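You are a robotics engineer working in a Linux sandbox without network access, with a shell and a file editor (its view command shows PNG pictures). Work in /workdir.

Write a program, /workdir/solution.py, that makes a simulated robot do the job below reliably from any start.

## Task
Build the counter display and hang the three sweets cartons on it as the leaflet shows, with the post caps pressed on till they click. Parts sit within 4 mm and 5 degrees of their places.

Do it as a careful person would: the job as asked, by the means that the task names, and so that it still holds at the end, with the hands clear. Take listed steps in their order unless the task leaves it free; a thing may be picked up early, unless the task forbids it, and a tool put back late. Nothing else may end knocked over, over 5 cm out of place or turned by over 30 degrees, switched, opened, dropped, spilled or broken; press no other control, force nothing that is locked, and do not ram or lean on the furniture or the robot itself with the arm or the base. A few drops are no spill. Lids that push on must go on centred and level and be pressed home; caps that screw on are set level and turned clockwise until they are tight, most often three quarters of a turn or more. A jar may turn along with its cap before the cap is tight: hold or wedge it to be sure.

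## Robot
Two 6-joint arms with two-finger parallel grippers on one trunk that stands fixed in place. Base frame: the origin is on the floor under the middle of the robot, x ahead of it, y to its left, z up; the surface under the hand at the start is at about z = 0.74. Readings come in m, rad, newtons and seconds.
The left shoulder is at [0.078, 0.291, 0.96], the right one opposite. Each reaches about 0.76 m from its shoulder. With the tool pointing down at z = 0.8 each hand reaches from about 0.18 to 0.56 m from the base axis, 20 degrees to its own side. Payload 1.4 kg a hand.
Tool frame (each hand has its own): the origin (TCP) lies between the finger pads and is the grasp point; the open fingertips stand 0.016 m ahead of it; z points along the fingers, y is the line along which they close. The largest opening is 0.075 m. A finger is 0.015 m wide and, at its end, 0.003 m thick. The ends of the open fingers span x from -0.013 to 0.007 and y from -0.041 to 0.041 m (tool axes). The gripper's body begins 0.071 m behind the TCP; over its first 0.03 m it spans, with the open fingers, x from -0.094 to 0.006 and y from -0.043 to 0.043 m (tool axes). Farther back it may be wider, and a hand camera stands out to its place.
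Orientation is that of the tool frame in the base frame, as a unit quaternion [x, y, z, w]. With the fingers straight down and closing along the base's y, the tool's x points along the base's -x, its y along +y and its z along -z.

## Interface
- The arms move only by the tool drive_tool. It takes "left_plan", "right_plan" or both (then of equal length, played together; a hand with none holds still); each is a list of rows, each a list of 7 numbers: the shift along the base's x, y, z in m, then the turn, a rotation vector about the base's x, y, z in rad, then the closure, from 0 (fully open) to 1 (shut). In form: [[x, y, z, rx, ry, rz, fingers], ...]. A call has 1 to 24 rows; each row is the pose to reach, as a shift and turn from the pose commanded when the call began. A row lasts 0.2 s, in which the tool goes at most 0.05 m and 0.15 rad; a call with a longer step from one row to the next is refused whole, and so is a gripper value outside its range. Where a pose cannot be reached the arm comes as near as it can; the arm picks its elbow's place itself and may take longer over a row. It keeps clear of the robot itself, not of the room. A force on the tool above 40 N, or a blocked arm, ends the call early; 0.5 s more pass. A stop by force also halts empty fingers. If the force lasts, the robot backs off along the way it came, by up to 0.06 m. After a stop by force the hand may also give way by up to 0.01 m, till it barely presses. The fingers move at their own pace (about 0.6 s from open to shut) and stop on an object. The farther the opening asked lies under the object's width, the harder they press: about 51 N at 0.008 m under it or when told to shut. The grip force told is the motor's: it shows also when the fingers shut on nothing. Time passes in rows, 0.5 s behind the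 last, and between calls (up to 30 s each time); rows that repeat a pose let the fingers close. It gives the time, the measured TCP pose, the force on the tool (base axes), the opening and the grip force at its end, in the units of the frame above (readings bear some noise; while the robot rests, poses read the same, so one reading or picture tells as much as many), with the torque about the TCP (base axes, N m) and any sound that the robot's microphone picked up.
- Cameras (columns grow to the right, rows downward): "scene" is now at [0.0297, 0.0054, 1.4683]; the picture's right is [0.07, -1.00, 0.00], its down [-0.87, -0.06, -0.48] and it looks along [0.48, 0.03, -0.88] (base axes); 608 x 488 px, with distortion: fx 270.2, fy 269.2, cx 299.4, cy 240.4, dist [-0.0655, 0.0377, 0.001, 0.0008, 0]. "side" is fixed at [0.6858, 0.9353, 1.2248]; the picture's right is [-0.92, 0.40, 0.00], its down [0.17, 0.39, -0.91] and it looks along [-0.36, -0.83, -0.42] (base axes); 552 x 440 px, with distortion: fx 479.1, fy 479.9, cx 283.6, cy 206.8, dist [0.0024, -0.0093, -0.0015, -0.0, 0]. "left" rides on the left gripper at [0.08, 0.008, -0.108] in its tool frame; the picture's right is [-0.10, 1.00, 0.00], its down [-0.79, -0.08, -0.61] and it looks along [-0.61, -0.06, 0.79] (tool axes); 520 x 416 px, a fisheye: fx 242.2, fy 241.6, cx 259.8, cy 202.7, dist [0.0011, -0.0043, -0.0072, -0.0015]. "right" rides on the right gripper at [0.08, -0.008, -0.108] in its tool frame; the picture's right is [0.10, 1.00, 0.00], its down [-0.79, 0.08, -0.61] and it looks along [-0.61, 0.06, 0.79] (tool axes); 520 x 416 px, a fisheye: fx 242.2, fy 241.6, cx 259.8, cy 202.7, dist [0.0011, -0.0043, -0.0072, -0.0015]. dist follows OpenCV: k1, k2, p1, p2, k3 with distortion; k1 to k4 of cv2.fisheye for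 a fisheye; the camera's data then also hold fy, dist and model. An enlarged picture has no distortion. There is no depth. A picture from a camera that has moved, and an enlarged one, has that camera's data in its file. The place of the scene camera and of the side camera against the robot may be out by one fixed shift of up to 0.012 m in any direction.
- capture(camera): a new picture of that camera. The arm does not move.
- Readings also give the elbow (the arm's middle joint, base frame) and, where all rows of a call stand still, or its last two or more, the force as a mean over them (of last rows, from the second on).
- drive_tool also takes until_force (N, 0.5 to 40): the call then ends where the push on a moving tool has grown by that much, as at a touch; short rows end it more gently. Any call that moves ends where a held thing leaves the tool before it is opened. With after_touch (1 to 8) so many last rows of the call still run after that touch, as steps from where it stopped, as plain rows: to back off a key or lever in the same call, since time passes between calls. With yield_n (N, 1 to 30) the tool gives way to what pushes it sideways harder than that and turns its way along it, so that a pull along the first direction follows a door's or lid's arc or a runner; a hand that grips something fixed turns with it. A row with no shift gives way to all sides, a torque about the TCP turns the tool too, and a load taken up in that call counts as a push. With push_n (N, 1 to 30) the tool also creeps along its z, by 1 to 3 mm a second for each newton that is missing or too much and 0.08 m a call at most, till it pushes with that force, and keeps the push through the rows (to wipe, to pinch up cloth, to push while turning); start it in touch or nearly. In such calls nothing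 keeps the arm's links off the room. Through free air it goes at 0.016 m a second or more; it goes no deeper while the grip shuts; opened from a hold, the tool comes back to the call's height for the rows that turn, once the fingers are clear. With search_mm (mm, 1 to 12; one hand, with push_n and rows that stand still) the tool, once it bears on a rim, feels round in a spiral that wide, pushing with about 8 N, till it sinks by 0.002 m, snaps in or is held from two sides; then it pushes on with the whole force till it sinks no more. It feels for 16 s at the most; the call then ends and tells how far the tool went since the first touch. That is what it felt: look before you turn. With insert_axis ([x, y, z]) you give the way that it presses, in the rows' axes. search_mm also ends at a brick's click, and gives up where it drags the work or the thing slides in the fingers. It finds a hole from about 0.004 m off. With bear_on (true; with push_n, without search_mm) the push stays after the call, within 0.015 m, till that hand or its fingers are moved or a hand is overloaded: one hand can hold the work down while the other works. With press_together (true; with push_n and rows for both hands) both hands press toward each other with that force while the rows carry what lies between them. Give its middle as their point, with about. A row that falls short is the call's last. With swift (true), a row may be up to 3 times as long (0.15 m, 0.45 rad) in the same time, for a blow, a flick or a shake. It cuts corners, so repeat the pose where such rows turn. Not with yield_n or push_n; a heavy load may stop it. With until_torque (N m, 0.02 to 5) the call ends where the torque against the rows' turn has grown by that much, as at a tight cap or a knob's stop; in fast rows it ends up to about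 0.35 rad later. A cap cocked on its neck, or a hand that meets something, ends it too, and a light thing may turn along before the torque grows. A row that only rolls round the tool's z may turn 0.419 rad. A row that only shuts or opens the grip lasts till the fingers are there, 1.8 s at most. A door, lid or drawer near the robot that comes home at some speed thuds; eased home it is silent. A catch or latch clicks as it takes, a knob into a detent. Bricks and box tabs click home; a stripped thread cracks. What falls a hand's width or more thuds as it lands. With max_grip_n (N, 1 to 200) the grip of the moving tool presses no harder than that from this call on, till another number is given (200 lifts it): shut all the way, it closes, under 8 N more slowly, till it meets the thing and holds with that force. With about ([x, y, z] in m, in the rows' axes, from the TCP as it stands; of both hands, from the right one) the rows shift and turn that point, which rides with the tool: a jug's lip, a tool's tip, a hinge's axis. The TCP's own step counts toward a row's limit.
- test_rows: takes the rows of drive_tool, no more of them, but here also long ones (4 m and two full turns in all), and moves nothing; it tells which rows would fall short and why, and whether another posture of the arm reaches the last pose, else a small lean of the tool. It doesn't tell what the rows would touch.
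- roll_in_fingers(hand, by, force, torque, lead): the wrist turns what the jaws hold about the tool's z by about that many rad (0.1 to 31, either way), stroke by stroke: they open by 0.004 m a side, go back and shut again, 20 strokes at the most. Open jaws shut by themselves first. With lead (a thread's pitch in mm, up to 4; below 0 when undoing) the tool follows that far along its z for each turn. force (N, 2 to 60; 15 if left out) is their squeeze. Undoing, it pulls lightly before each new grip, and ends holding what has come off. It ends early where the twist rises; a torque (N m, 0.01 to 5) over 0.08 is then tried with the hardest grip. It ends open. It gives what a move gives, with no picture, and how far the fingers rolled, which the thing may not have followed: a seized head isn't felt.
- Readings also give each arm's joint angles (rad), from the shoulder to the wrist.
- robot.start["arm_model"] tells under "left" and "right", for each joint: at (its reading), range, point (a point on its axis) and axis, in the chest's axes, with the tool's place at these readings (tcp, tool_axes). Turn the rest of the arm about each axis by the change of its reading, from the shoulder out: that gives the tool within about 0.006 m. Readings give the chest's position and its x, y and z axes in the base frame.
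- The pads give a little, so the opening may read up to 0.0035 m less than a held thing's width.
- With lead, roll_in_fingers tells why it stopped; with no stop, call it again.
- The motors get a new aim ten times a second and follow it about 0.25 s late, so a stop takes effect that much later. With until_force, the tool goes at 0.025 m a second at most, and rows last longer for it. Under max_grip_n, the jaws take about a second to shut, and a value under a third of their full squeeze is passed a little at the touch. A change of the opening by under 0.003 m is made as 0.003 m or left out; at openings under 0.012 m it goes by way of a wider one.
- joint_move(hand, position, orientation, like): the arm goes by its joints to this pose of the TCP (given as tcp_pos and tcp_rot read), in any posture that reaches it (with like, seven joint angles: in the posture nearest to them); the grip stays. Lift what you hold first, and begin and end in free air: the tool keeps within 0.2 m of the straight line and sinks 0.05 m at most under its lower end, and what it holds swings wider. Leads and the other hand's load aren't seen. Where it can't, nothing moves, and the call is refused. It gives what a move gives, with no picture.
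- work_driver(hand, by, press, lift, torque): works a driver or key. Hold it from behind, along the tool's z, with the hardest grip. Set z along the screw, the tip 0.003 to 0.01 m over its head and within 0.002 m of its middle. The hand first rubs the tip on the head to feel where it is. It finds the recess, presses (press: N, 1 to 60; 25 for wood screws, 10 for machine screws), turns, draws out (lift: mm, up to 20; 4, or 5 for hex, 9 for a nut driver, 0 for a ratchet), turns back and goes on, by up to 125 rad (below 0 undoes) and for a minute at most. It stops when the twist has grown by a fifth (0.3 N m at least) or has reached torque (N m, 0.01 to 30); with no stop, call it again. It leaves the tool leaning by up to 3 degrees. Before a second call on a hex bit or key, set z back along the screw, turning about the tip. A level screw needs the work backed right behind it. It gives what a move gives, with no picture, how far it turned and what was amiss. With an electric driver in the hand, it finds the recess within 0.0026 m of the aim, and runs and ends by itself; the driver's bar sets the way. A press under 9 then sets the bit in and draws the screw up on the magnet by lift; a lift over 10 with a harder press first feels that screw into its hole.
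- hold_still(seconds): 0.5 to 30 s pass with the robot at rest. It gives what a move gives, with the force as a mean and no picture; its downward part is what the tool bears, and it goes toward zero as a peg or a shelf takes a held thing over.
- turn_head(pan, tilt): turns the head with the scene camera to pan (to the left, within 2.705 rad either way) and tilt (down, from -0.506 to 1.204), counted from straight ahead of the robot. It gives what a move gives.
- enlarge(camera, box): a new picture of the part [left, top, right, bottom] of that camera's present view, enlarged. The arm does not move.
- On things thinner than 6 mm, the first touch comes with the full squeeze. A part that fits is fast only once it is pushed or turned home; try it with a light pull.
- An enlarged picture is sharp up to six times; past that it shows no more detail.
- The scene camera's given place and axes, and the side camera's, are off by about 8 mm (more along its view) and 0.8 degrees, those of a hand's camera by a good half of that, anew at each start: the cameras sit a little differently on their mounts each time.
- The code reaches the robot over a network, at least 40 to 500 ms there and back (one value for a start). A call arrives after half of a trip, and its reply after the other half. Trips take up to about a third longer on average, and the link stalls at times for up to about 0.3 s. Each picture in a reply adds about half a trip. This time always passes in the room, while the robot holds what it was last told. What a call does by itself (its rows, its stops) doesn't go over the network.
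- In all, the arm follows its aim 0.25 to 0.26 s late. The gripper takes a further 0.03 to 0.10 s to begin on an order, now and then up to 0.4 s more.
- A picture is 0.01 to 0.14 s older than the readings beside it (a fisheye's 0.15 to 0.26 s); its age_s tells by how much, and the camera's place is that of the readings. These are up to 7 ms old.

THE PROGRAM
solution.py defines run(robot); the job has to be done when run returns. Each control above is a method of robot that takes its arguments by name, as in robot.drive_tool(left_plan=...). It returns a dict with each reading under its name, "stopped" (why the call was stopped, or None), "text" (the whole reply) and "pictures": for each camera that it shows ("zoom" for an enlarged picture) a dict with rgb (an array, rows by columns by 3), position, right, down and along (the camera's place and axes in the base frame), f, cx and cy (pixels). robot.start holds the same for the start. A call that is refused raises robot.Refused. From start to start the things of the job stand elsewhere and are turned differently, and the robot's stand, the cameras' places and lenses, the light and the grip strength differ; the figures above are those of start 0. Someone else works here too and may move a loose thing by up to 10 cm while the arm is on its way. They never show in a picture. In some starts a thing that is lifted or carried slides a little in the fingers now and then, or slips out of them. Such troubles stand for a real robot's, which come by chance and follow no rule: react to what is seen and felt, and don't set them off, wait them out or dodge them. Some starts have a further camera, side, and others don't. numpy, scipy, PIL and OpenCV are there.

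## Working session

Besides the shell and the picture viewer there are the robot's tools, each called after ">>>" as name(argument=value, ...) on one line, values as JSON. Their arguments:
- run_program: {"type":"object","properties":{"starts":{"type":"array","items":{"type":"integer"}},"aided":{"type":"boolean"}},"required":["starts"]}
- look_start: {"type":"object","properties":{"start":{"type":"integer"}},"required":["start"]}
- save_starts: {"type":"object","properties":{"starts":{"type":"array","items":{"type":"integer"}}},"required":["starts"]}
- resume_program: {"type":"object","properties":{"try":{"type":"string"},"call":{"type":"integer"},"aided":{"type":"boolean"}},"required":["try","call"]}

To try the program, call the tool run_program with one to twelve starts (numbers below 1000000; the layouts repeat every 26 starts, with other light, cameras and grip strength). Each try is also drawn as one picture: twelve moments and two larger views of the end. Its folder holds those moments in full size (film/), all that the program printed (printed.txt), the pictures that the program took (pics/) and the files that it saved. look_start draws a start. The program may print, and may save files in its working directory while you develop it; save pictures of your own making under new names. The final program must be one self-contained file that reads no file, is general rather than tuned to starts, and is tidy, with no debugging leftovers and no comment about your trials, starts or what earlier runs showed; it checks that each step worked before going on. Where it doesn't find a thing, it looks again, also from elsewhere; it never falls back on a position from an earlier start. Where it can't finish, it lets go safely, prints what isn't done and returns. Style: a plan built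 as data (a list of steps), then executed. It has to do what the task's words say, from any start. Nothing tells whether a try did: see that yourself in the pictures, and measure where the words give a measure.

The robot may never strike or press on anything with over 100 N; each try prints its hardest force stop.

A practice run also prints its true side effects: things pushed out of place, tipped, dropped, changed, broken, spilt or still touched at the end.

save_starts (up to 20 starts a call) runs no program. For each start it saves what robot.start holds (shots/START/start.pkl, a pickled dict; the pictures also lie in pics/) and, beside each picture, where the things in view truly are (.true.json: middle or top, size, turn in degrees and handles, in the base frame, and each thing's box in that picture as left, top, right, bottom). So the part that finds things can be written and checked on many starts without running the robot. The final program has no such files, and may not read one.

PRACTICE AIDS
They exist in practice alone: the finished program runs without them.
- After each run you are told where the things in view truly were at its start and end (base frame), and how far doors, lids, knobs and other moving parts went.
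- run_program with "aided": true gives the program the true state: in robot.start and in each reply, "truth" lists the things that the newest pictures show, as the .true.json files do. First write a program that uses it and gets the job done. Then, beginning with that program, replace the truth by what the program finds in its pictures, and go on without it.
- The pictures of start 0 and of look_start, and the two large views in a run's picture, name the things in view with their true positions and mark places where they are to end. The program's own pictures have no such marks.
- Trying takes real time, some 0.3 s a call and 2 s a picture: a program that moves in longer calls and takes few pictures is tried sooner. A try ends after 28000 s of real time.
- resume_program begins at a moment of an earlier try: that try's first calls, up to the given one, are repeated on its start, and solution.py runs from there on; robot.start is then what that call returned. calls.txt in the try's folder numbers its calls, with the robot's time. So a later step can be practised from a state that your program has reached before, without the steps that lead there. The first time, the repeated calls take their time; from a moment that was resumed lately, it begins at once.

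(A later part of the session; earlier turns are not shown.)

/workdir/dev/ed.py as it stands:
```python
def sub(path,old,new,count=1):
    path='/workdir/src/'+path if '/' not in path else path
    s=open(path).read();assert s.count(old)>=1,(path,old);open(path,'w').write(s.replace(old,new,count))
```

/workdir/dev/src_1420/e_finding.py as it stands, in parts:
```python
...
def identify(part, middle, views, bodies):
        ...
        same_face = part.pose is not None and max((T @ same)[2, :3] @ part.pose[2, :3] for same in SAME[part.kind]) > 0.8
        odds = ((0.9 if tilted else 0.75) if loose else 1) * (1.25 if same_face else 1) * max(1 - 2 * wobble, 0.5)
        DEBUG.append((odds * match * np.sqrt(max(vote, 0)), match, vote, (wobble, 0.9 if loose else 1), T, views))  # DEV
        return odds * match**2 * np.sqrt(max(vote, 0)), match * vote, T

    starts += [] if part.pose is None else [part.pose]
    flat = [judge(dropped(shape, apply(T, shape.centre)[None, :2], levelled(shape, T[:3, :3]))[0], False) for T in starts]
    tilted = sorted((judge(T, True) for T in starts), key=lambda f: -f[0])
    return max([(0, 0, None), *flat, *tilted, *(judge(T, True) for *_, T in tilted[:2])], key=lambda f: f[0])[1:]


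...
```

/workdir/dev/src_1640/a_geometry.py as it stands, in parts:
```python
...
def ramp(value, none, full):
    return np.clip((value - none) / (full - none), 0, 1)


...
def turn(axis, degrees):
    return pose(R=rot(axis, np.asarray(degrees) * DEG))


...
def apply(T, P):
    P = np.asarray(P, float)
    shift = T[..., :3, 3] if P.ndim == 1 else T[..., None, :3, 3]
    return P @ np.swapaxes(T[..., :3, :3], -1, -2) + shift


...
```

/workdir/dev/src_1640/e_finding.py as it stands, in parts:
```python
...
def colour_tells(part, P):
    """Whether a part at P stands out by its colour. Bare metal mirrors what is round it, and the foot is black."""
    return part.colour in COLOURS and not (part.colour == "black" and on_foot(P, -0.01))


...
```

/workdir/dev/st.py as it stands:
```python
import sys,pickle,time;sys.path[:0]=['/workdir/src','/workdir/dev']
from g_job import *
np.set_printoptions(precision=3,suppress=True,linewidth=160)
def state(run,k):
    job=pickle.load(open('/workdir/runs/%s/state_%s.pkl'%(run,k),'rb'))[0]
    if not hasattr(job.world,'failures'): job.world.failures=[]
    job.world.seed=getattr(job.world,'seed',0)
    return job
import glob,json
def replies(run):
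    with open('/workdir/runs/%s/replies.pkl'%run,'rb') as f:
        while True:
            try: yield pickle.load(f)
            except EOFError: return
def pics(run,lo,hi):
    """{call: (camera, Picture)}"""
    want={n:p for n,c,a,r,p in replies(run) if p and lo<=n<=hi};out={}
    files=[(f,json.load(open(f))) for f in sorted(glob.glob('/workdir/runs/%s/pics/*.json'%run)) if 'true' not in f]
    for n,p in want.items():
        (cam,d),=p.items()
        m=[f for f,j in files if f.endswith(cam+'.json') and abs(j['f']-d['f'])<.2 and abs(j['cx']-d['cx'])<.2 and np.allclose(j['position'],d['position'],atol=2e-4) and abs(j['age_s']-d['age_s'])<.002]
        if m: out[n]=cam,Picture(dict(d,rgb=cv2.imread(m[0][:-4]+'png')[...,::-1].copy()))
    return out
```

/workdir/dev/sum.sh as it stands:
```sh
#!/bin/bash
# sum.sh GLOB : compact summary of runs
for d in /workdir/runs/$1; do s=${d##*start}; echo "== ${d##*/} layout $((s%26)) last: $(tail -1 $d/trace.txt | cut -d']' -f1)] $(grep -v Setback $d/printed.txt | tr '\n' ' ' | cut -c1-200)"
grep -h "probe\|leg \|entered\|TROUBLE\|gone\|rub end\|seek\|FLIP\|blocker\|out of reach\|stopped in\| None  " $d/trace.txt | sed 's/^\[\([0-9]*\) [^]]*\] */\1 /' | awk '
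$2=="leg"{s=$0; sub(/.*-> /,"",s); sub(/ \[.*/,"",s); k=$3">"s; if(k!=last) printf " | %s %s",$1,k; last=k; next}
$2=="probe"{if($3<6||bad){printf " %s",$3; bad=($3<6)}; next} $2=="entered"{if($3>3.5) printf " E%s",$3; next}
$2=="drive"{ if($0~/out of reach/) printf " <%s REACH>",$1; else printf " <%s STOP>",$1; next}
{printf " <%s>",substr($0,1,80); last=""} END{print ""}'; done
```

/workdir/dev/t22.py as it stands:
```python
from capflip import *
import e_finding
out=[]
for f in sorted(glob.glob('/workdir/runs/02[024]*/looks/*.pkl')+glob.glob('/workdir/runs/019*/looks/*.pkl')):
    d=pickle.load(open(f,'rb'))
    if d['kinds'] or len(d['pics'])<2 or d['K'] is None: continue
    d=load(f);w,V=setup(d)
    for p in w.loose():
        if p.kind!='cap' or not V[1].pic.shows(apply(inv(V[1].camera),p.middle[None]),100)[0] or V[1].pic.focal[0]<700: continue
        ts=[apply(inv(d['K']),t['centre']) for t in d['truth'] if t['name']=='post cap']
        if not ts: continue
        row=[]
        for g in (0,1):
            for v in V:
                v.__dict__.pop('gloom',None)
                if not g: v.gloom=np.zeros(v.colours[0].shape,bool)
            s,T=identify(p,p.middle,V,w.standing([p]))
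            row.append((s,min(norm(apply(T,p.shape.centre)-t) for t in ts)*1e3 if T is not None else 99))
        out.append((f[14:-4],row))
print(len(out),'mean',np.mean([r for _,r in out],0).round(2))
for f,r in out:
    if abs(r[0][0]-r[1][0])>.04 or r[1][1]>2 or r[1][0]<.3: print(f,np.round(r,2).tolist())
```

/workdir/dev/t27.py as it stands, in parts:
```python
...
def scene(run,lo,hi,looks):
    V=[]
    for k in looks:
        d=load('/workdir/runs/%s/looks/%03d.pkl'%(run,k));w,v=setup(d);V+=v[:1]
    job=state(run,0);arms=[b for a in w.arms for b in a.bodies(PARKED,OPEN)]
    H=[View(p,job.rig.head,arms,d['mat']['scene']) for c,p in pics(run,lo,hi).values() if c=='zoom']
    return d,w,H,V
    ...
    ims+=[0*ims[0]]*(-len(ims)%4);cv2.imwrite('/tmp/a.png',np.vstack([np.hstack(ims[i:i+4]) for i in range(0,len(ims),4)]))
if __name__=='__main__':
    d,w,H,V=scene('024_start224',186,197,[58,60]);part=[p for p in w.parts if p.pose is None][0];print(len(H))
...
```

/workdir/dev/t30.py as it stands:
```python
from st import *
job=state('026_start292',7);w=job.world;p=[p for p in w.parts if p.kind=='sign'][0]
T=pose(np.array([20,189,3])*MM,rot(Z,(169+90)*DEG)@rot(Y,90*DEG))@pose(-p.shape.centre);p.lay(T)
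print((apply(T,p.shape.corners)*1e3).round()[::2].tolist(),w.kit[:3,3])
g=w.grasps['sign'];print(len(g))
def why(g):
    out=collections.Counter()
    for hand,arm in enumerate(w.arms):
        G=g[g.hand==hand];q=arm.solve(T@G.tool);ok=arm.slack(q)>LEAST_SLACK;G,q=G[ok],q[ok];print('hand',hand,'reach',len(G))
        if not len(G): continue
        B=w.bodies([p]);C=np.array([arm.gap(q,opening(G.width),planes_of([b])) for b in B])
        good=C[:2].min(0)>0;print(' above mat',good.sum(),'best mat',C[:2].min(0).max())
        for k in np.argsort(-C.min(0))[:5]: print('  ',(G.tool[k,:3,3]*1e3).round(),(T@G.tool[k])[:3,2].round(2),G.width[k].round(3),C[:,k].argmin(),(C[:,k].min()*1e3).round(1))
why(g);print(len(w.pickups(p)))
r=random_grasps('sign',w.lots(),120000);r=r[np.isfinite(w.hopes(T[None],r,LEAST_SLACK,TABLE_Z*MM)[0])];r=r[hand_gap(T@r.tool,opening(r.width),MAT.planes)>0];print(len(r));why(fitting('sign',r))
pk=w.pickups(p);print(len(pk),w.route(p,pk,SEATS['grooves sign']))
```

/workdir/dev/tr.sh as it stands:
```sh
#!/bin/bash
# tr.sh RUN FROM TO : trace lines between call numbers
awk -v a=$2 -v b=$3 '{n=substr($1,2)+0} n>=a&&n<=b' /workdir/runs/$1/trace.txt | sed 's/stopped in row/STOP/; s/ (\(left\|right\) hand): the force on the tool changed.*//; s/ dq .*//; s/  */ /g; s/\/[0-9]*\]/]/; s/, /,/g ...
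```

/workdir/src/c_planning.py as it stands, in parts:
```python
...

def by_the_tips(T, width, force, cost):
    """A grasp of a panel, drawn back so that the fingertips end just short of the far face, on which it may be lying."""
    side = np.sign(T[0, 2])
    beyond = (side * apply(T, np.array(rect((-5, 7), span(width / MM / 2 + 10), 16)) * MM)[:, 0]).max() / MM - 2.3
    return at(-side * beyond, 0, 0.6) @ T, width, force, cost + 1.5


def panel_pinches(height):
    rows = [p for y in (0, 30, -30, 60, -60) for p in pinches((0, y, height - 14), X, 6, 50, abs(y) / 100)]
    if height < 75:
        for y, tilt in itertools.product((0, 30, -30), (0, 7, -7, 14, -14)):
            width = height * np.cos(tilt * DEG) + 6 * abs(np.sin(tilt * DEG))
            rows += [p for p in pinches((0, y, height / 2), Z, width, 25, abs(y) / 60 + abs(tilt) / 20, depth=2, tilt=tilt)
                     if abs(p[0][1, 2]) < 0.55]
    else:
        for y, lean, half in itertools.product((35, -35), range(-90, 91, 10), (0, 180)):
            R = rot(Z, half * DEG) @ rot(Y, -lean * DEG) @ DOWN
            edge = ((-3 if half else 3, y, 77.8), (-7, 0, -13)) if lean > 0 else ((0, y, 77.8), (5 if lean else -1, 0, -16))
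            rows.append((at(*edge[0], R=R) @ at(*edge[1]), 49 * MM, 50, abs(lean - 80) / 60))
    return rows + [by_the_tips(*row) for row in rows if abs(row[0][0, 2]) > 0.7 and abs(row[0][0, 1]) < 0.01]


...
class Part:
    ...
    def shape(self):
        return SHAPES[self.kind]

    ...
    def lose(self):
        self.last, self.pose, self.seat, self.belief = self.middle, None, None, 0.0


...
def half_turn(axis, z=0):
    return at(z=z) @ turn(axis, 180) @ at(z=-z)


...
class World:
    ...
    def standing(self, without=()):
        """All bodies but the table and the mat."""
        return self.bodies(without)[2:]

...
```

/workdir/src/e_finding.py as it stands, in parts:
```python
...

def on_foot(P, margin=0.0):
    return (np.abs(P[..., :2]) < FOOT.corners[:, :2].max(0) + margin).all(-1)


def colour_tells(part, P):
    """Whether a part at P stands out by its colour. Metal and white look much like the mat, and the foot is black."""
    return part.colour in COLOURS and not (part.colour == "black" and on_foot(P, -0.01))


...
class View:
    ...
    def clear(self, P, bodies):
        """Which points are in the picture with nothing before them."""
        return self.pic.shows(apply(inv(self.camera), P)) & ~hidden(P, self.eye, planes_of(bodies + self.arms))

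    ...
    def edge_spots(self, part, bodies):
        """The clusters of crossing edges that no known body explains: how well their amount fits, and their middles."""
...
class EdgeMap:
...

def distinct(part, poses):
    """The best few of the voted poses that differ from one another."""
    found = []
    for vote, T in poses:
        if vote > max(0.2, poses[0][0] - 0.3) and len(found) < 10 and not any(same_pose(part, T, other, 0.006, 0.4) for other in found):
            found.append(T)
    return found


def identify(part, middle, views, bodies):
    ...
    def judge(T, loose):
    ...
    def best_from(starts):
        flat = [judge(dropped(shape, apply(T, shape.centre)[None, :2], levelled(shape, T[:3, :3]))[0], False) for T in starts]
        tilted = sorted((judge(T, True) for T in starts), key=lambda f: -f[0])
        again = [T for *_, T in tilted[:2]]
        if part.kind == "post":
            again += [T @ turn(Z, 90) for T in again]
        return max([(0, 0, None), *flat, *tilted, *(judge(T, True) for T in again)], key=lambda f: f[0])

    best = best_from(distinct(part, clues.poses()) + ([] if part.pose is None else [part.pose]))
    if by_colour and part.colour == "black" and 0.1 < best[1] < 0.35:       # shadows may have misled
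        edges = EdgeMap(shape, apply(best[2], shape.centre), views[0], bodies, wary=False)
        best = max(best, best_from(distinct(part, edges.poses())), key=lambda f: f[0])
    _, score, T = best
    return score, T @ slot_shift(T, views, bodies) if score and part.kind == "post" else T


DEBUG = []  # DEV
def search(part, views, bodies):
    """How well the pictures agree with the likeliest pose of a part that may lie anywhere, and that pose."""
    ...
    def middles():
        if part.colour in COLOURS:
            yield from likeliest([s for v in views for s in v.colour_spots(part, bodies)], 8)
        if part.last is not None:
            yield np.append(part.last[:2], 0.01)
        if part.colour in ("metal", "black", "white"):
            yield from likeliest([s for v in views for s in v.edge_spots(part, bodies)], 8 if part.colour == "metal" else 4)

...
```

```bash
cd /workdir/dev; sed -i "s/^g=w.grasps\['sign'\]/w.grasps['sign']=all_grasps('sign');g=w.grasps['sign']/; /^r=random/d" t30.py; OMP_NUM_THREADS=1 python3 t30.py 2>&1 | tail -22 | cut -c1-160 | head -18;  (OMP_NUM_THREADS=1 timeout 500 python3 bench3.py 200 214 sign plain > /tmp/s.txt 2>&1 &); OMP_NUM_THREADS=1 timeout 500 python3 bench3.py 100 114 notched > /tmp/n.txt 2>&1; cat /tmp/s.txt /tmp/n.txt | grep -v Setback | cut -c1-130
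```

```text
[[-87.0, 235.0, 6.0], [137.0, 192.0, -0.0], [-97.0, 186.0, 6.0], [127.0, 143.0, 0.0]] [0.402 0.086 0.749]
912
hand 0 reach 73
 above mat 12 best mat 0.0006999988108873367
   [-15.   0.  26.] [ 0.25 -0.05 -0.97] 0.05 6 -2.1
   [-14. -29.  26.] [-0. -0. -1.] 0.05 6 -2.1
   [-15. -30.  26.] [ 0.25 -0.05 -0.97] 0.05 6 -2.6
   [-14.   1.  26.] [-0. -0. -1.] 0.05 6 -3.1
   [-15.  -0.  26.] [ 0.49 -0.1  -0.87] 0.05 6 -3.2
hand 1 reach 46
 above mat 0 best mat -0.03147247061133385
   [ 0. 57. 43.] [ 0.66  0.75 -0.  ] 0.006 0 -31.5
   [ 0. 27. 43.] [ 0.66  0.75 -0.  ] 0.006 0 -31.5
   [ 0. -3. 43.] [ 0.66  0.75 -0.  ] 0.006 0 -31.5
   [  0. -63.  43.] [ 0.44  0.9  -0.  ] 0.006 0 -31.5
   [  0. -33.  43.] [ 0.66  0.75 -0.  ] 0.006 0 -31.6
0
0 None
FAIL 200 L0 grooves sign at [40, 11, 13] up [1.0, 0.0, 0.0] 109s <TROUBLE there is no way to get at the sign > <TROUBLE there is n
ok 201 L7 grooves sign at [-40, 123, 13] up [1.0, 0.0, 0.0] 1s sign:l>grooves sign(5) <path 0s room 19 n5>
ok 202 L4 grooves plain at [-159, 65, 13] up [1.0, 0.0, 0.0] 1s plain:r>air(9)
ok 203 L8 grooves sign at [-195, -74, 3] up [-1.0, 0.0, 0.0] 0s sign:r>grooves sign(5)
ok 204 L19 grooves sign at [-74, 84, 13] up [1.0, 0.0, 0.0] 2s <path 0s room 9 n4> sign:r>grooves sign(6) <path 0s room 13 n5>
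ok 205 L14 grooves sign at [-49, 14, 13] up [1.0, 0.0, 0.0] 1s <path 0s room 16 n4> sign:r>grooves sign(7)
ok 206 L13 grooves sign at [-88, 73, 13] up [1.0, 0.0, 0.0] 1s sign:l>grooves sign(5)
ok 207 L2 grooves plain at [-77, -2, 13] up [-1.0, 0.0, 0.0] 1s plain:r>air(10)
ok 208 L23 grooves sign at [-151, 134, 13] up [1.0, 0.0, 0.0] 2s
ok 209 L18 grooves plain at [-102, 147, 13] up [-1.0, 0.0, 0.0] 1s plain:l>air(9)
ok 210 L7 grooves sign at [-34, 126, 13] up [-1.0, 0.0, 0.0] 2s sign:l>air(8)
ok 211 L4 grooves plain at [-6, 75, 13] up [-1.0, 0.0, 0.0] 1s plain:r>air(10)
ok 212 L0 grooves sign at [-59, 143, 7] up [-1.0, 0.0, 0.0] 1s sign:l>grooves sign(6)
ok 213 L4 grooves sign at [-117, 160, 3] up [-1.0, 0.0, 0.0] 0s sign:l>grooves sign(5)
FAIL 100 L19 grooves notched at [21, 17, 13] up [1.0, 0.0, 0.0] 29s notched:l>air(14) <path 0s room 4 nFalse> <TROUBLE no free way
FAIL 101 L8 grooves notched at [39, 6, 13] up [1.0, 0.0, 0.0] 45s <TROUBLE there is no way to get at the notched pegboard > <TROUB
FAIL 102 L11 grooves notched at [-143, 63, 13] up [-1.0, 0.0, 0.0] 53s <TROUBLE there is no way to get at the notched pegboard > <
FAIL 103 L14 grooves notched at [34, 187, 13] up [-1.0, 0.0, 0.0] 46s <TROUBLE there is no way to get at the notched pegboard > <T
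FAIL 104 L18 grooves notched at [13, 25, 13] up [1.0, 0.0, 0.0] 43s <TROUBLE there is no way to get at the notched pegboard > <TRO
ok 105 L7 grooves notched at [-77, 18, 13] up [1.0, 0.0, 0.0] 1s
FAIL 106 L14 grooves notched at [-29, 42, 13] up [-1.0, 0.0, 0.0] 45s <TROUBLE there is no way to get at the notched pegboard > <T
ok 107 L2 grooves notched at [-119, -17, 3] up [1.0, 0.0, 0.0] 11s <blocker red sweets carton> notched:r>air(14) notched:l>air(5)
ok 108 L0 grooves notched at [-26, 53, 13] up [1.0, 0.0, 0.0] 0s
FAIL 109 L14 grooves notched at [26, 47, 13] up [-1.0, 0.0, 0.0] 44s <TROUBLE there is no way to get at the notched pegboard > <TR
FAIL 110 L15 grooves notched at [18, 7, 13] up [-1.0, 0.0, 0.0] 48s <TROUBLE there is no way to get at the notched pegboard > <TRO
FAIL 111 L12 grooves notched at [54, -10, 13] up [1.0, 0.0, 0.0] 44s <TROUBLE there is no way to get at the notched pegboard > <TR
FAIL 112 L5 grooves notched at [-10, 37, 13] up [1.0, 0.0, 0.0] 53s <TROUBLE there is no way to get at the notched pegboard > <TRO
ok 113 L7 grooves notched at [59, -54, 13] up [1.0, 0.0, 0.0] 2s notched:l>grooves notched(5) <path 1s room 4 nFalse> <TROUBLE no 
```

```bash
cd /workdir; PYTHONPATH=dev python3 - <<'E'
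from ed import sub
f='src/c_planning.py'
sub(f,'''        for y, tilt in itertools.product((0, 30, -30), (0, 7, -7, 14, -14)):''','''        for y, tilt in [*itertools.product((0, 30, -30), (0, 7, -7, 14, -14)), *[(y, 0) for y in (55, -55, 80, -80)]]:''')
sub(f,'''        for y, lean, half in itertools.product((35, -35), range(-90, 91, 10), (0, 180)):''','''        for (y, width, cost), lean, half in itertools.product(TEETH, range(-90, 91, 10), (0, 180)):''')
sub(f,'''49 * MM, 50, abs(lean - 80) / 60))''','''width * MM, 50, cost + abs(lean - 80) / 60))''')
sub(f,'''def by_the_tips(''','''TEETH = [(s * y, width, cost) for s in (1, -1) for y, width, cost in ((35, 49, 0), (97.25, 33.5, 4))]    # of the notched pegboard


def by_the_tips(''')
E
cd dev; OMP_NUM_THREADS=1 python3 t30.py 2>&1 | tail -1 | cut -c1-60; (OMP_NUM_THREADS=1 timeout 500 python3 bench3.py 100 107 notched > /tmp/s.txt 2>&1 &); OMP_NUM_THREADS=1 timeout 500 python3 bench3.py 107 114 notched > /tmp/n.txt 2>&1; sleep 20; cat /tmp/s.txt /tmp/n.txt | grep -v Setback | cut -c1-130
cat > t31.py <<'E'
from t27 import *
def case(run,lo,hi,kind,look):
    d,w,H,V=scene(run,lo,hi,[look]);job=state(run,3 if kind=='notched' else 7);w=job.world
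    part=[p for p in w.parts if p.kind==kind][0];part.lose();part.last=None
    truth=[r for n,c,a,r,p in replies(run) if lo<=n<=hi and r.get('truth')]
    t=[apply(inv(d['K']),t['centre']) for r in truth for t in r['truth'] if t['name'].startswith(kind)]
    bodies=w.standing();print(run,len(H),'true',t and (t[-1]*1e3).round())
    print([(round(float(s),2),(p*1e3).round().tolist()) for v in H for s,p in v.edge_spots(part,bodies)])
    e_finding.DEBUG.clear();t0=time.time();s,T=search(part,H,bodies);print(round(s,2),T is not None and (apply(T,part.shape.centre)*1e3).round(),time.time()-t0)
    for x in sorted(e_finding.DEBUG,key=lambda d:-d[0]*d[1])[:3]: print('  ',np.round(x[:3],2),np.round(x[3],2),(apply(x[4],part.shape.centre)*1e3).round(),x[4][2,:3].round(2))
    return H,part,bodies
if __name__=='__main__':
  for run,lo,hi in (('025_start261',160,170),('025_start265',153,163),('025_start267',184,194),('025_start273',170,180),('025_start273',203,211)):
    look=int(sorted(glob.glob('/workdir/runs/%s/looks/*.pkl'%run))[3][-7:-4]);case(run,lo,hi,'notched',look)
E
OMP_NUM_THREADS=1 python3 t31.py 2>&1 | tail -32 | cut -c1-220
```

```text
       [0.   , 0.   , 0.   , 1.   ]]), way=((0, 0, 58),), co
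FAIL 100 L19 grooves notched at [21, 17, 13] up [1.0, 0.0, 0.0] 24s notched:l>air(13) <path 0s room 4 nFalse> <TROUBLE no free way
FAIL 101 L8 grooves notched at [39, 6, 13] up [1.0, 0.0, 0.0] 45s <TROUBLE there is no way to get at the notched pegboard > <TROUB
ok 107 L2 grooves notched at [-119, -17, 3] up [1.0, 0.0, 0.0] 2s <blocker red sweets carton> notched:r>air(13)
ok 108 L0 grooves notched at [-26, 53, 13] up [1.0, 0.0, 0.0] 0s
ok 109 L14 grooves notched at [26, 47, 13] up [-1.0, 0.0, 0.0] 2s notched:l>air(11) <path 1s room 4 nFalse> <TROUBLE no free way f
FAIL 110 L15 grooves notched at [18, 7, 13] up [-1.0, 0.0, 0.0] 50s <TROUBLE there is no way to get at the notched pegboard > <TRO
ok 111 L12 grooves notched at [54, -10, 13] up [1.0, 0.0, 0.0] 1s notched:r>air(15) <path 0s room 16 n4>
ok 112 L5 grooves notched at [-10, 37, 13] up [1.0, 0.0, 0.0] 1s notched:l>air(10)
ok 113 L7 grooves notched at [59, -54, 13] up [1.0, 0.0, 0.0] 1s notched:l>grooves notched(5) <path 0s room 4 nFalse> <TROUBLE no 
025_start261 8 true [77. 84. 42.]
[(0.41, [-245.0, -385.0, 3.0]), (0.34, [-243.0, -44.0, 3.0]), (0.18, [-242.0, -237.0, 3.0]), (0.59, [-230.0, 286.0, 3.0]), (0.51, [18.0, 257.0, 4.0]), (0.35, [-242.0, 68.0, 3.0]), (0.24, [30.0, 379.0, 3.0]), (0.74, [-225
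0.31 [-251. -308.   35.] 4.3741185665130615
   [0.43 0.75 0.42] [0.  0.9] [-251. -308.   35.] [-0.24  0.01 -0.97]
   [0.43 0.74 0.43] [0.01 0.9 ] [-251. -308.   35.] [-0.24  0.01 -0.97]
   [0.42 0.72 0.43] [0.01 0.9 ] [-250. -347.   34.] [-0.26 -0.01 -0.97]
025_start265 8 true [142. 222.   3.]
[(0.83, [121.0, 258.0, 3.0]), (0.75, [109.0, 286.0, 3.0])]
0.15 [ 23. 249.  85.] 1.6358165740966797
   [0.24 0.47 0.32] [0.  0.9] [ 23. 249.  85.] [ 0.1  -0.13 -0.99]
   [0.24 0.46 0.34] [0.  0.9] [ 23. 249.  85.] [ 0.09 -0.05 -0.99]
   [0.23 0.46 0.32] [0.  0.9] [ 36. 250.  63.] [-0.08  0.09 -0.99]
025_start267 8 true [ 25.  12. 221.]
[(0.24, [-232.0, 392.0, 3.0]), (0.62, [160.0, 2.0, 3.0])]
0.11 [-228.  287.   34.] 2.7030677795410156
   [0.21 0.42 0.26] [0. 1.] [-228.  287.   34.] [-0.06  0.   -1.  ]
   [0.17 0.45 0.14] [0. 1.] [92.  2. 42.] [-0.01  0.   -1.  ]
   [0.18 0.34 0.39] [0.02 0.9 ] [-234.  295.   34.] [-0.2   0.02  0.98]
025_start273 8 true [ 95. 244.  42.]
[(0.53, [-247.0, -352.0, 3.0]), (0.48, [-245.0, -250.0, 3.0]), (0.32, [-245.0, -79.0, 3.0]), (0.36, [-243.0, 111.0, 3.0]), (0.33, [-246.0, 240.0, 3.0]), (0.39, [-249.0, 315.0, 3.0]), (0.63, [121.0, 260.0, 3.0]), (0.62, [
0.3 [-249. -327.   34.] 5.605879783630371
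   [0.4  0.71 0.42] [0.02 0.9 ] [-249. -361.   35.] [-0.24  0.02 -0.97]
   [0.4  0.7  0.42] [0.02 0.9 ] [-249. -361.   35.] [-0.24  0.02 -0.97]
   [0.4  0.68 0.43] [0.01 0.9 ] [-249. -327.   34.] [-0.26 -0.02 -0.97]
025_start273 8 true [ 95. 244.  42.]
[(0.51, [-246.0, -336.0, 3.0]), (0.48, [-245.0, -245.0, 3.0]), (0.34, [-243.0, -63.0, 3.0]), (0.93, [-139.0, 94.0, 4.0]), (0.73, [-37.0, 27.0, 12.0]), (0.62, [-224.0, 190.0, 3.0]), (0.31, [-246.0, 34.0, 3.0]), (0.36, [-2
0.26 [-248.  141.   33.] 6.035682201385498
   [0.35 0.62 0.42] [0.01 0.9 ] [-248.  141.   33.] [-0.25 -0.02 -0.97]
   [0.35 0.62 0.42] [0.02 0.9 ] [-248.  141.   33.] [-0.25 -0.02 -0.97]
   [0.32 0.6  0.38] [0.03 0.9 ] [-249.  133.   34.] [0.25 0.04 0.97]
```

```bash
cd /workdir; PYTHONPATH=dev python3 - <<'E'
from ed import sub
f='src/e_finding.py'
sub(f,'''}
VIVID =''','''    "white": lambda r, b, light: np.maximum(ramp(light, 0.05, 0.2), dotted(light)) * ramp(np.hypot(r, b), 0.2, 0.1),
}
VIVID =''')
sub(f,'Metal and white look much like the mat, and the foot is black.','Bare metal mirrors what is round it, and the foot is black.')
sub(f,'''def on_foot(''','''def dotted(light):
    """The areas of a picture that are set with small dark spots, as a pegboard is."""
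    def disk(radius, thickness=-1):
        return cv2.circle(np.zeros((2 * radius + 1,) * 2, np.uint8), (radius, radius), radius, 1, thickness)

    dots = np.uint8(cv2.erode(light, disk(7, 1)) - light > 0.2)
    return cv2.erode(cv2.dilate(dots, disk(24)), disk(15))


def on_foot(''')
sub(f,'''("metal", "black", "white"):''','''("metal", "black"):''')
E
cd dev; cat >> t31.py <<'E'
E
sed -i 's/^    print(\[(round(float(s),2),(p\*1e3).round().tolist()) for v in H for s,p in v.edge_spots/    print([(round(float(s),2),(p*1e3).round().tolist()) for v in H for s,p in v.colour_spots/; s/;case(run,lo,hi,.notched.,look)/;H,part,bodies=case(run,lo,hi,"notched",look);VV+=H[6:7]/; s/^  for run,lo,hi in/  VV=[]\n  for run,lo,hi in/' t31.py; echo "  show(part,VV)" >> t31.py; OMP_NUM_THREADS=1 python3 t31.py 2>&1 | tail -32 | cut -c1-220
```

```text
025_start261 8 true [77. 84. 42.]
[(0.83, [-135.0, -371.0, 3.0]), (0.37, [-126.0, -324.0, 3.0]), (0.27, [365.0, -604.0, 3.0]), (0.29, [100.0, -415.0, 3.0])]
0.15 [-191. -319.  113.] 2.3174424171447754
   [0.14 0.21 0.7 ] [0.06 0.9 ] [-191. -319.  113.] [0.1  0.94 0.32]
   [0.14 0.19 0.74] [0.04 0.9 ] [-192. -303.  117.] [-0.23 -0.91  0.33]
   [0.13 0.19 0.69] [0.06 0.9 ] [-190. -319.  113.] [0.11 0.95 0.29]
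025_start265 8 true [142. 222.   3.]
[(0.6, [-82.0, -340.0, 3.0]), (0.41, [-115.0, -178.0, 3.0]), (0.5, [-116.0, 21.0, 3.0]), (0.84, [253.0, -602.0, 3.0]), (0.14, [133.0, -310.0, 3.0]), (0.33, [9.0, -421.0, 3.0]), (0.12, [127.0, -76.0, 3.0]), (0.21, [125.0,
0.55 [142. 222.   3.] 4.977797746658325
   [0.59 0.64 0.87] [0. 1.] [142. 222.   3.] [-1. -0.  0.]
   [0.59 0.63 0.87] [0. 1.] [142. 222.   3.] [1. 0. 0.]
   [0.41 0.6  0.87] [0.01 0.9 ] [143. 223.   2.] [-1.   -0.    0.01]
025_start267 8 true [ 25.  12. 221.]
[(0.31, [43.0, -410.0, 3.0]), (0.51, [-133.0, -331.0, 3.0]), (0.12, [29.0, -183.0, 3.0]), (0.39, [-118.0, -185.0, 3.0]), (0.97, [-121.0, 56.0, 3.0]), (0.35, [-186.0, 407.0, 3.0]), (0.9, [255.0, -602.0, 3.0]), (0.33, [45.
0.35 [96. -1. 13.] 4.372559547424316
   [0.48 0.67 0.51] [0. 1.] [96. -1. 13.] [-1.  0. -0.]
   [0.46 0.65 0.51] [0. 1.] [96. -0. 13.] [-1.  0. -0.]
   [0.36 0.71 0.51] [0.11 0.9 ] [93.  1. 14.] [-0.99  0.09 -0.08]
025_start273 8 true [ 95. 244.  42.]
[(0.56, [18.0, -419.0, 3.0]), (0.56, [-128.0, -267.0, 3.0]), (0.2, [-188.0, -421.0, 3.0]), (0.73, [-123.0, -251.0, 3.0]), (0.92, [248.0, -601.0, 3.0]), (0.63, [57.0, -416.0, 3.0]), (0.58, [125.0, 259.0, 3.0]), (0.46, [12
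0.45 [ 94. 234.  43.] 4.746405839920044
   [0.5  0.55 0.83] [0. 1.] [ 94. 234.  43.] [ 0. -0. -1.]
   [0.48 0.53 0.82] [0. 1.] [ 94. 238.  43.] [ 0. -0. -1.]
   [0.43 0.56 0.83] [0.02 0.9 ] [ 94. 238.  44.] [ 0.01 -0.02 -1.  ]
025_start273 8 true [ 95. 244.  42.]
[(0.57, [18.0, -419.0, 3.0]), (0.56, [-126.0, -268.0, 3.0]), (0.21, [-187.0, -420.0, 3.0]), (0.8, [-123.0, -251.0, 3.0]), (0.92, [247.0, -601.0, 3.0]), (0.64, [55.0, -415.0, 3.0]), (0.58, [125.0, 259.0, 3.0]), (0.46, [12
0.43 [ 95. 235.  43.] 4.845292329788208
   [0.47 0.53 0.82] [0. 1.] [ 95. 235.  43.] [-0. -0. -1.]
   [0.45 0.5  0.82] [0. 1.] [ 95. 239.  42.] [-0.  0. -1.]
   [0.38 0.55 0.83] [0.07 0.9 ] [ 94. 236.  43.] [-0.01  0.08 -1.  ]
```

View /tmp/a.png

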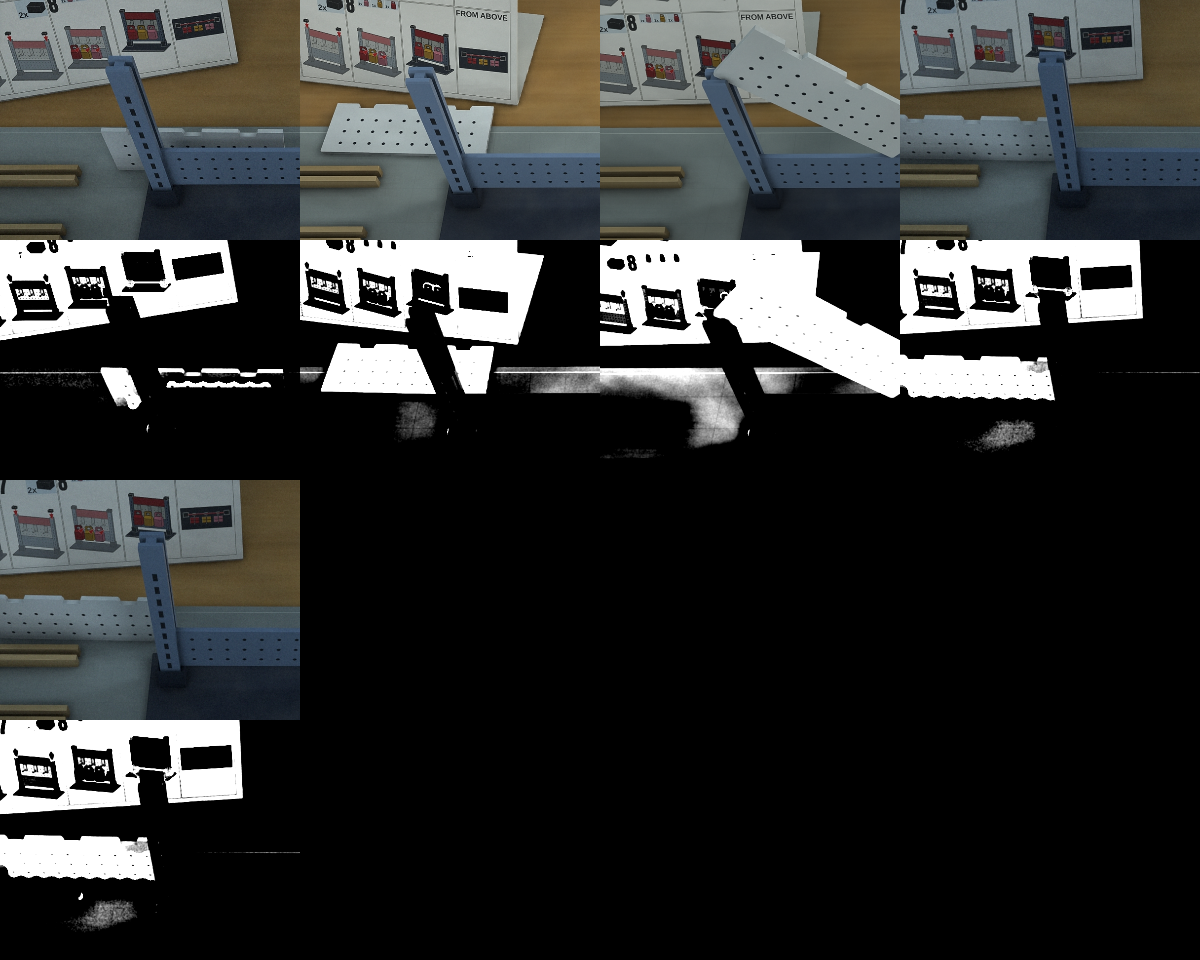

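```bash
cd /workdir; PYTHONPATH=dev python3 - <<'E'
from ed import sub
f='src/e_finding.py'
sub(f,'ramp(light, 0.05, 0.2), dotted','ramp(light, 0.2, 0.35), dotted')
sub(f,'''        if part.kind == "post":
            again += [T @ turn(Z, 90) for T in again]
''','''        again += [T @ LOOKS_ALIKE[part.kind] for T in again if part.kind in LOOKS_ALIKE]
''')
sub(f,'''def distinct(''','''LOOKS_ALIKE = {"post": turn(Z, 90), "notched": half_turn(Y, 42.5)}


def distinct(''')
E
cd dev; sed -i 's/part.last=None/part.last=np.array([.04,.1,.3]) if "261" in run else None/' t31.py; OMP_NUM_THREADS=1 python3 t31.py 2>&1 | grep -v "^\[" | cut -c1-120; OMP_NUM_THREADS=1 timeout 550 python3 t22.py 2>&1 | tail -12 | cut -c1-150
```

```text
025_start261 8 true [77. 84. 42.]
0.0 [77. 76. 41.] 0.8901076316833496
   [0.02 0.45 0.  ] [0.  0.9] [77. 76. 41.] [ 0.57 -0.02  0.82]
   [0.02 0.44 0.  ] [0.  0.9] [78. 76. 41.] [ 0.58 -0.02  0.81]
   [0.01 0.35 0.  ] [0.  0.9] [77. 76. 41.] [-0.56 -0.02 -0.83]
025_start265 8 true [142. 222.   3.]
0.54 [142. 222.   3.] 2.407519578933716
   [0.58 0.64 0.85] [0. 1.] [142. 222.   3.] [1. 0. 0.]
   [0.58 0.63 0.86] [0.01 1.  ] [142. 222.   3.] [-1.   -0.01  0.  ]
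   [0.48 0.59 0.86] [0.01 0.9 ] [145. 224.  -1.] [-1.    0.    0.02]
025_start267 8 true [ 25.  12. 221.]
0.35 [154. -15.  13.] 2.8935792446136475
   [0.3  0.38 0.93] [0.04 0.9 ] [154. -15.  13.] [-0.98  0.03  0.19]
   [0.23 0.32 0.94] [0.08 0.9 ] [187.  31.   2.] [0.97 0.   0.24]
   [0.26 0.28 0.92] [0. 1.] [152. -14.  13.] [-1.  0.  0.]
025_start273 8 true [ 95. 244.  42.]
0.4 [ 94. 237.  43.] 1.6105611324310303
   [0.46 0.54 0.74] [0. 1.] [ 94. 237.  43.] [ 0. -0. -1.]
   [0.38 0.53 0.74] [0.05 0.9 ] [ 92. 236.  46.] [ 0.01 -0.05 -1.  ]
   [0.39 0.51 0.74] [0.  0.9] [113. 260.  23.] [ 0.97 -0.04 -0.25]
025_start273 8 true [ 95. 244.  42.]
0.42 [ 94. 234.  43.] 1.69950270652771
   [0.48 0.56 0.74] [0. 1.] [ 94. 234.  43.] [ 0. -0. -1.]
   [0.43 0.51 0.73] [0. 1.] [ 95. 264.  42.] [-0.  0. -1.]
   [0.4  0.52 0.73] [0.  0.9] [113. 261.  23.] [ 0.97 -0.03 -0.25]
019_start147/looks/089 [[0.39, 2.04], [0.53, 2.44]]
020_start162/looks/019 [[0.49, 2.87], [0.49, 2.87]]
020_start162/looks/076 [[0.39, 0.64], [0.46, 0.64]]
020_start163/looks/063 [[0.23, 7.58], [0.25, 7.6]]
020_start163/looks/065 [[0.2, 0.79], [0.32, 0.79]]
022_start1000/looks/073 [[0.52, 71.9], [0.52, 71.9]]
022_start164/looks/069 [[0.54, 3.32], [0.54, 3.32]]
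022_start164/looks/078 [[0.68, 0.63], [0.63, 0.63]]
024_start214/looks/019 [[0.57, 3.3], [0.57, 3.3]]
024_start214/looks/023 [[0.49, 2.14], [0.49, 2.14]]
024_start214/looks/071 [[0.33, 0.81], [0.39, 0.78]]
024_start215/looks/062 [[0.17, 0.77], [0.3, 0.76]]
```

```bash
cd /workdir; PYTHONPATH=dev python3 - <<'E'
from ed import sub
f='src/e_finding.py'
sub(f,'''        again = [T for *_, T in tilted[:2]]
        again += [T @ LOOKS_ALIKE[part.kind] for T in again if part.kind in LOOKS_ALIKE]
        return max([(0, 0, None), *flat, *tilted, *(judge(T, True) for T in again)], key=lambda f: f[0])
''','''        return max([(0, 0, None), *flat, *tilted, *(judge(T, True) for *_, T in tilted[:2])], key=lambda f: f[0])
''')
sub(f,'''    _, score, T = best
''','''    if part.kind in LOOKS_ALIKE and best[1]:
        best = max(best, best_from([best[2] @ LOOKS_ALIKE[part.kind]]), key=lambda f: f[0])
    _, score, T = best
''')
E
cd dev; OMP_NUM_THREADS=1 python3 t31.py 2>&1 | grep -v "^\[" | cut -c1-120 | tail -10; cd ..;  dev/tr.sh 026_start296 290 322 200 | grep -v miss | cut -c1-200;  dev/sum.sh 026_start289 | cut -c1-700; dev/sum.sh 026_start287 | cut -c1-900
```

```text
025_start273 8 true [ 95. 244.  42.]
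0.44 [ 95. 244.  43.] 1.6031279563903809
   [0.51 0.59 0.75] [0. 1.] [ 95. 244.  43.] [-0.  0.  1.]
   [0.46 0.54 0.74] [0. 1.] [ 94. 237.  43.] [ 0. -0. -1.]
   [0.37 0.59 0.76] [0.01 0.9 ] [ 93. 243.  45.] [-0.01  0.02  1.  ]
025_start273 8 true [ 95. 244.  42.]
0.42 [ 94. 234.  43.] 1.6262152194976807
   [0.48 0.56 0.74] [0. 1.] [ 94. 234.  43.] [ 0. -0. -1.]
   [0.43 0.51 0.73] [0. 1.] [ 95. 264.  42.] [-0.  0. -1.]
   [0.4  0.52 0.73] [0.  0.9] [113. 261.  23.] [ 0.97 -0.03 -0.25]
[294 403] look064 l m0.58/783 cam[-3.3 -1.7 -1.3 0.1 0.3 0.3] | sign q0.68 d[-0.1 -0.7 -0.2 -0.0 0.2 -0.1] ERR[-0.9,0.3,0.1] yaw0 tilt 4/4 | post q0.60 d[0.2 -0.0 -1.1 -0.1 0.0 0.1] ERR[-0.2,0.0,-0.3]
[296 406] drive left 3 {} F [-1.3,-0.2,-1.0] w 0.0051 56.0 left hand out of reach,approached as far as the arm can: row 2 (row 2: joint 4 at its end (1 is at the shoulder); short by 0.008 m and 0.052 
[297 407] drive left 2 {} F [0.4,-1.5,-1.8] w 0.0051 56.1 left hand out of reach,approached as far as the arm can: row 1 (row 1: joint 4 at its end (1 is at the shoulder); short by 0.004 m and 0.017 r
[302 407] look065 l m0.60/883 cam[1.2 -1.5 -0.4 0.1 0.1 0.4] | sign q0.67 d[0.1 0.6 -0.2 -0.0 0.1 -0.1] ERR[-0.4,-0.2,-0.1] yaw0 tilt 1/1 | post q0.61 d[0.5 -0.0 -0.1 0.0 -0.1 -0.2] ERR[0.3,0.0,-0.4] 
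[303 410] drive left 2 {} F [-2.0,0.0,-2.4] w 0.0051 55.9 left hand out of reach,approached as far as the arm can: row 1 (row 1: joint 4 at its end (1 is at the shoulder); short by 0.005 m and 0.017 r
[304 410] drive left 2 {} F [-2.3,-0.6,-2.7] w 0.0051 55.8 left hand out of reach,approached as far as the arm can: row 1 (row 1: joint 4 at its end (1 is at the shoulder); short by 0.004 m and 0.017 
[305 411] drive left 2 {} F [1.2,-0.7,-0.8] w 0.0051 55.8 left hand out of reach,approached as far as the arm can: row 1 (row 1: joint 4 at its end (1 is at the shoulder); short by 0.004 m and 0.017 r
[310 411] look066 l m0.60/923 cam[0.7 -1.0 -0.2 0.1 0.0 0.4] | sign q0.64 d[-0.0 0.0 0.1 0.1 0.1 -0.0] ERR[-0.5,-0.6,0.3] yaw0 tilt 1/1 | post q0.65 d[-0.1 0.1 -0.1 0.1 -0.1 0.1] ERR[0.2,0.1,-0.5] yaw
[310 411] TROUBLE the sign has turned too far in the fingers 
[311 411] leg sign 5.6 left at [-0.0,-36.0,43.0] z [0.01,0.71,-0.7] w6 -> air [-73.0,-114.0,331.0]
[312 416] TROUBLE the left arm did not get through: None 
[313 416] leg sign 5.6 left at [-0.0,-36.0,43.0] z [0.01,0.71,-0.7] w6 -> air [-79.0,130.0,282.0]
[317 419] look067 l m0.64/658 cam[-0.6 -1.4 0.5 -0.2 -0.1 -0.2] | sign q0.67 d[-0.2 0.0 0.9 0.2 -0.3 0.1] ERR[-1.0,-0.5,0.2] yaw-0 tilt 25/24
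[322 426] look068 r m0.66/294 cam[-0.4 0.1 -1.2 0.0 -0.2 -0.1] | sign q0.72 d[-0.4 -0.3 -0.9 0.0 -0.1 -0.1] ERR[0.7,-0.0,-0.5] yaw-0 tilt 25/25
== 026_start289 layout 3 last: [557 844/1531] 
 <11 way round -1.00 0.00 -1.00 FLIP> <29 found cap None  v0.29 m0.31(t171) v0.29 m0.31(t172) v0.37 m0.28(t173)> | 30 post>socket 0 | 61 post>socket 1 | 89 plain>air | 118 plain>grooves plain -1.4 0.4 9.2 | 140 notched>grooves notched | 175 hook>notch 0 E7.6 | 206 hook>notch 1 | 231 hook>rail 0 | 257 hook>notch 2 | 283 sign>air | 315 sign>grooves sign -2.8 8.6 | 335 cap>top 0 1.7 7.3 | 381 cap>table <394 seek in hand 0.21 0.52 [ 10. -12.   3. -54. -42.  -2.]> <397 seek in hand 0.40 0.51 [-5. 10. -7. 60. 51. 27.]> | 400 cap>top 1 0.4 0.3 -0.0 <417 seek in hand 0.41 0.53 [ 23. -13. -10. -49. -38. -69.]> <420 TROUBLE no free way for the right arm > | 421 cap>table | 429 cap>top 1 -0.4 -0.3 5.7 
== 026_start287 layout 1 last: [599 806/1464] 
 | 30 post>socket 0 | 61 post>socket 1 | 88 plain>air | 119 plain>grooves plain <120 STOP> <121 TROUBLE the plain pegboard slipped out of the right hand > | 134 plain>grooves plain | 139 plain>139 leg plain pegboard None <139 TROUBLE no way to bring the plain pegboard there > | 142 plain>air | 171 plain>grooves plain 0.5 1.2 10.7 | 195 notched>grooves notched | 230 hook>notch 0 | 256 hook>notch 1 | 283 hook>notch 2 | 308 sign>air | 355 sign>grooves sign 3.5 3.9 8.1 | 378 cap>table | 396 cap>top 0 | 438 cap>table | 459 cap>top 1 | 500 red>peg 0 | 527 yellow>peg 1 <537 STOP> <538 TROUBLE the yellow carton slipped out of the right hand > | 551 yellow>peg 1 | 570 pink>peg 2
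```

```bash
cd /workdir; dev/tr.sh 026_start289 381 436 175 | grep -v "miss\|drive" | sed 's/cam\[[^]]*\]//' | cut -c1-175
```

```text
[381 554] leg cap 12.8 right at [4.0,0.0,21.0] z [-0.61,-0.11,-0.79] w37 -> table [-153.0,67.0,0.0]
[387 566] look078 r m0.61/435 
[387 566] way round 0.00 -1.00 2.30 
[387 566] found cap [149.0,-207.0,8.0] ERR[0.1,0.1,-0.4] yaw0 tilt 1/0 v0.74 m0.74(t1) v0.73 m0.73(t1) v0.62 m0.74(t1)
[391 582] present cap
[394 582] look080 r m0.49/392  | cap q0.20 d[1.4 1.6 -0.4 1.4 0.5 1.0] ERR[3.7,-2.9,-4.6] yaw-18 tilt 43/41
[394 582] seek in hand 0.21 0.52 [ 10. -12. 3. -54. -42. -2.]
[397 582] look081 r m0.57/328  | cap q0.36 d[0.4 0.9 0.8 -0.6 0.6 -0.6] ERR[7.3,-9.4,-0.4] yaw2 tilt 35/41
[397 582] seek in hand 0.40 0.51 [-5. 10. -7. 60. 51. 27.]
[400 582] look082 r m0.59/339  | cap q0.49 d[-4.0 -0.1 -1.3 0.1 -0.9 0.0] ERR[10.9,-7.6,-12.3] yaw-0 tilt 57/41
[400 582] holds 0.47 0.50 [-0. 0. 0. 1. 0. 1.]
[400 582] way round 0.00 0.00 1.30 
[400 582] leg cap 0.7 right at [20.0,-0.0,17.0] z [-0.83,0.02,-0.56] w30 -> top 1 [25.0,-120.0,252.0]
[403 594] look083 r m0.60/217  | cap q0.61 d[-0.7 -0.0 -0.2 0.1 -0.2 0.0] ERR[20.0,-0.5,2.9] yaw0 tilt 0/18 | post q0.68 d[-0.0 0.3 -1.3 0.1 0.0 
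[403 594] holds 0.68 0.69 [ 3. -0. -0. -0. 1. 0.]
[407 600] probe 0.4
[408 604] probe 0.3
[409 609] probe -0.0
[411 616] present cap
[414 616] look084 r m0.52/551  | cap q0.40 d[-3.6 0.2 -0.1 0.3 -1.8 -0.2] ERR[7.0,17.5,-13.2] yaw-1 tilt 111/98
[414 616] holds 0.41 0.46 [ 13. -10. -2. -16. -17. -32.]
[417 616] look085 r m0.52/557  | cap q0.41 d[-0.4 -1.9 -0.0 0.1 -0.0 0.7] ERR[8.0,18.1,-11.8] yaw-1 tilt 110/98
[417 616] seek in hand 0.41 0.53 [ 23. -13. -10. -49. -38. -69.]
[420 616] look086 r m0.46/496  | cap q0.50 d[0.6 -1.0 1.3 -0.2 3.2 -0.1] ERR[23.0,1.6,-14.4] yaw2 tilt 53/98
[420 616] holds 0.51 0.62 [ 1. 1. -1. -1. 2. 1.]
[420 616] way round 0.00 -0.50 1.80 
[420 616] TROUBLE no free way for the right arm 
[421 616] leg cap 7.4 right at [9.0,1.0,24.0] z [0.62,-0.01,-0.79] w30 -> table [-146.0,-315.0,0.0]
[424 633] entered 1.0 short 0
[429 636] look087 r m0.64/81 
[429 636] way round 0.00 0.00 0.00 
[429 636] found cap [-150.0,-334.0,13.0] ERR[-0.5,0.4,0.7] yaw0 tilt 91/90 v0.69 m0.71(t91) v0.62 m0.64(t91) v0.68 m0.71(t92)
[429 636] leg cap 2.6 right at [10.0,0.0,12.0] z [-0.98,0.0,-0.17] w29 -> top 1 [25.0,-120.0,252.0]
[433 641] look089 r m0.68/96 
[433 641] way round 0.00 0.00 0.00 
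[433 641] found cap [-150.0,-334.0,13.0] ERR[-0.7,0.3,0.7] yaw-0 tilt 90/90 v0.55 m0.68(t90) v0.55 m0.68(t90) v0.50 m0.68(t90)
```

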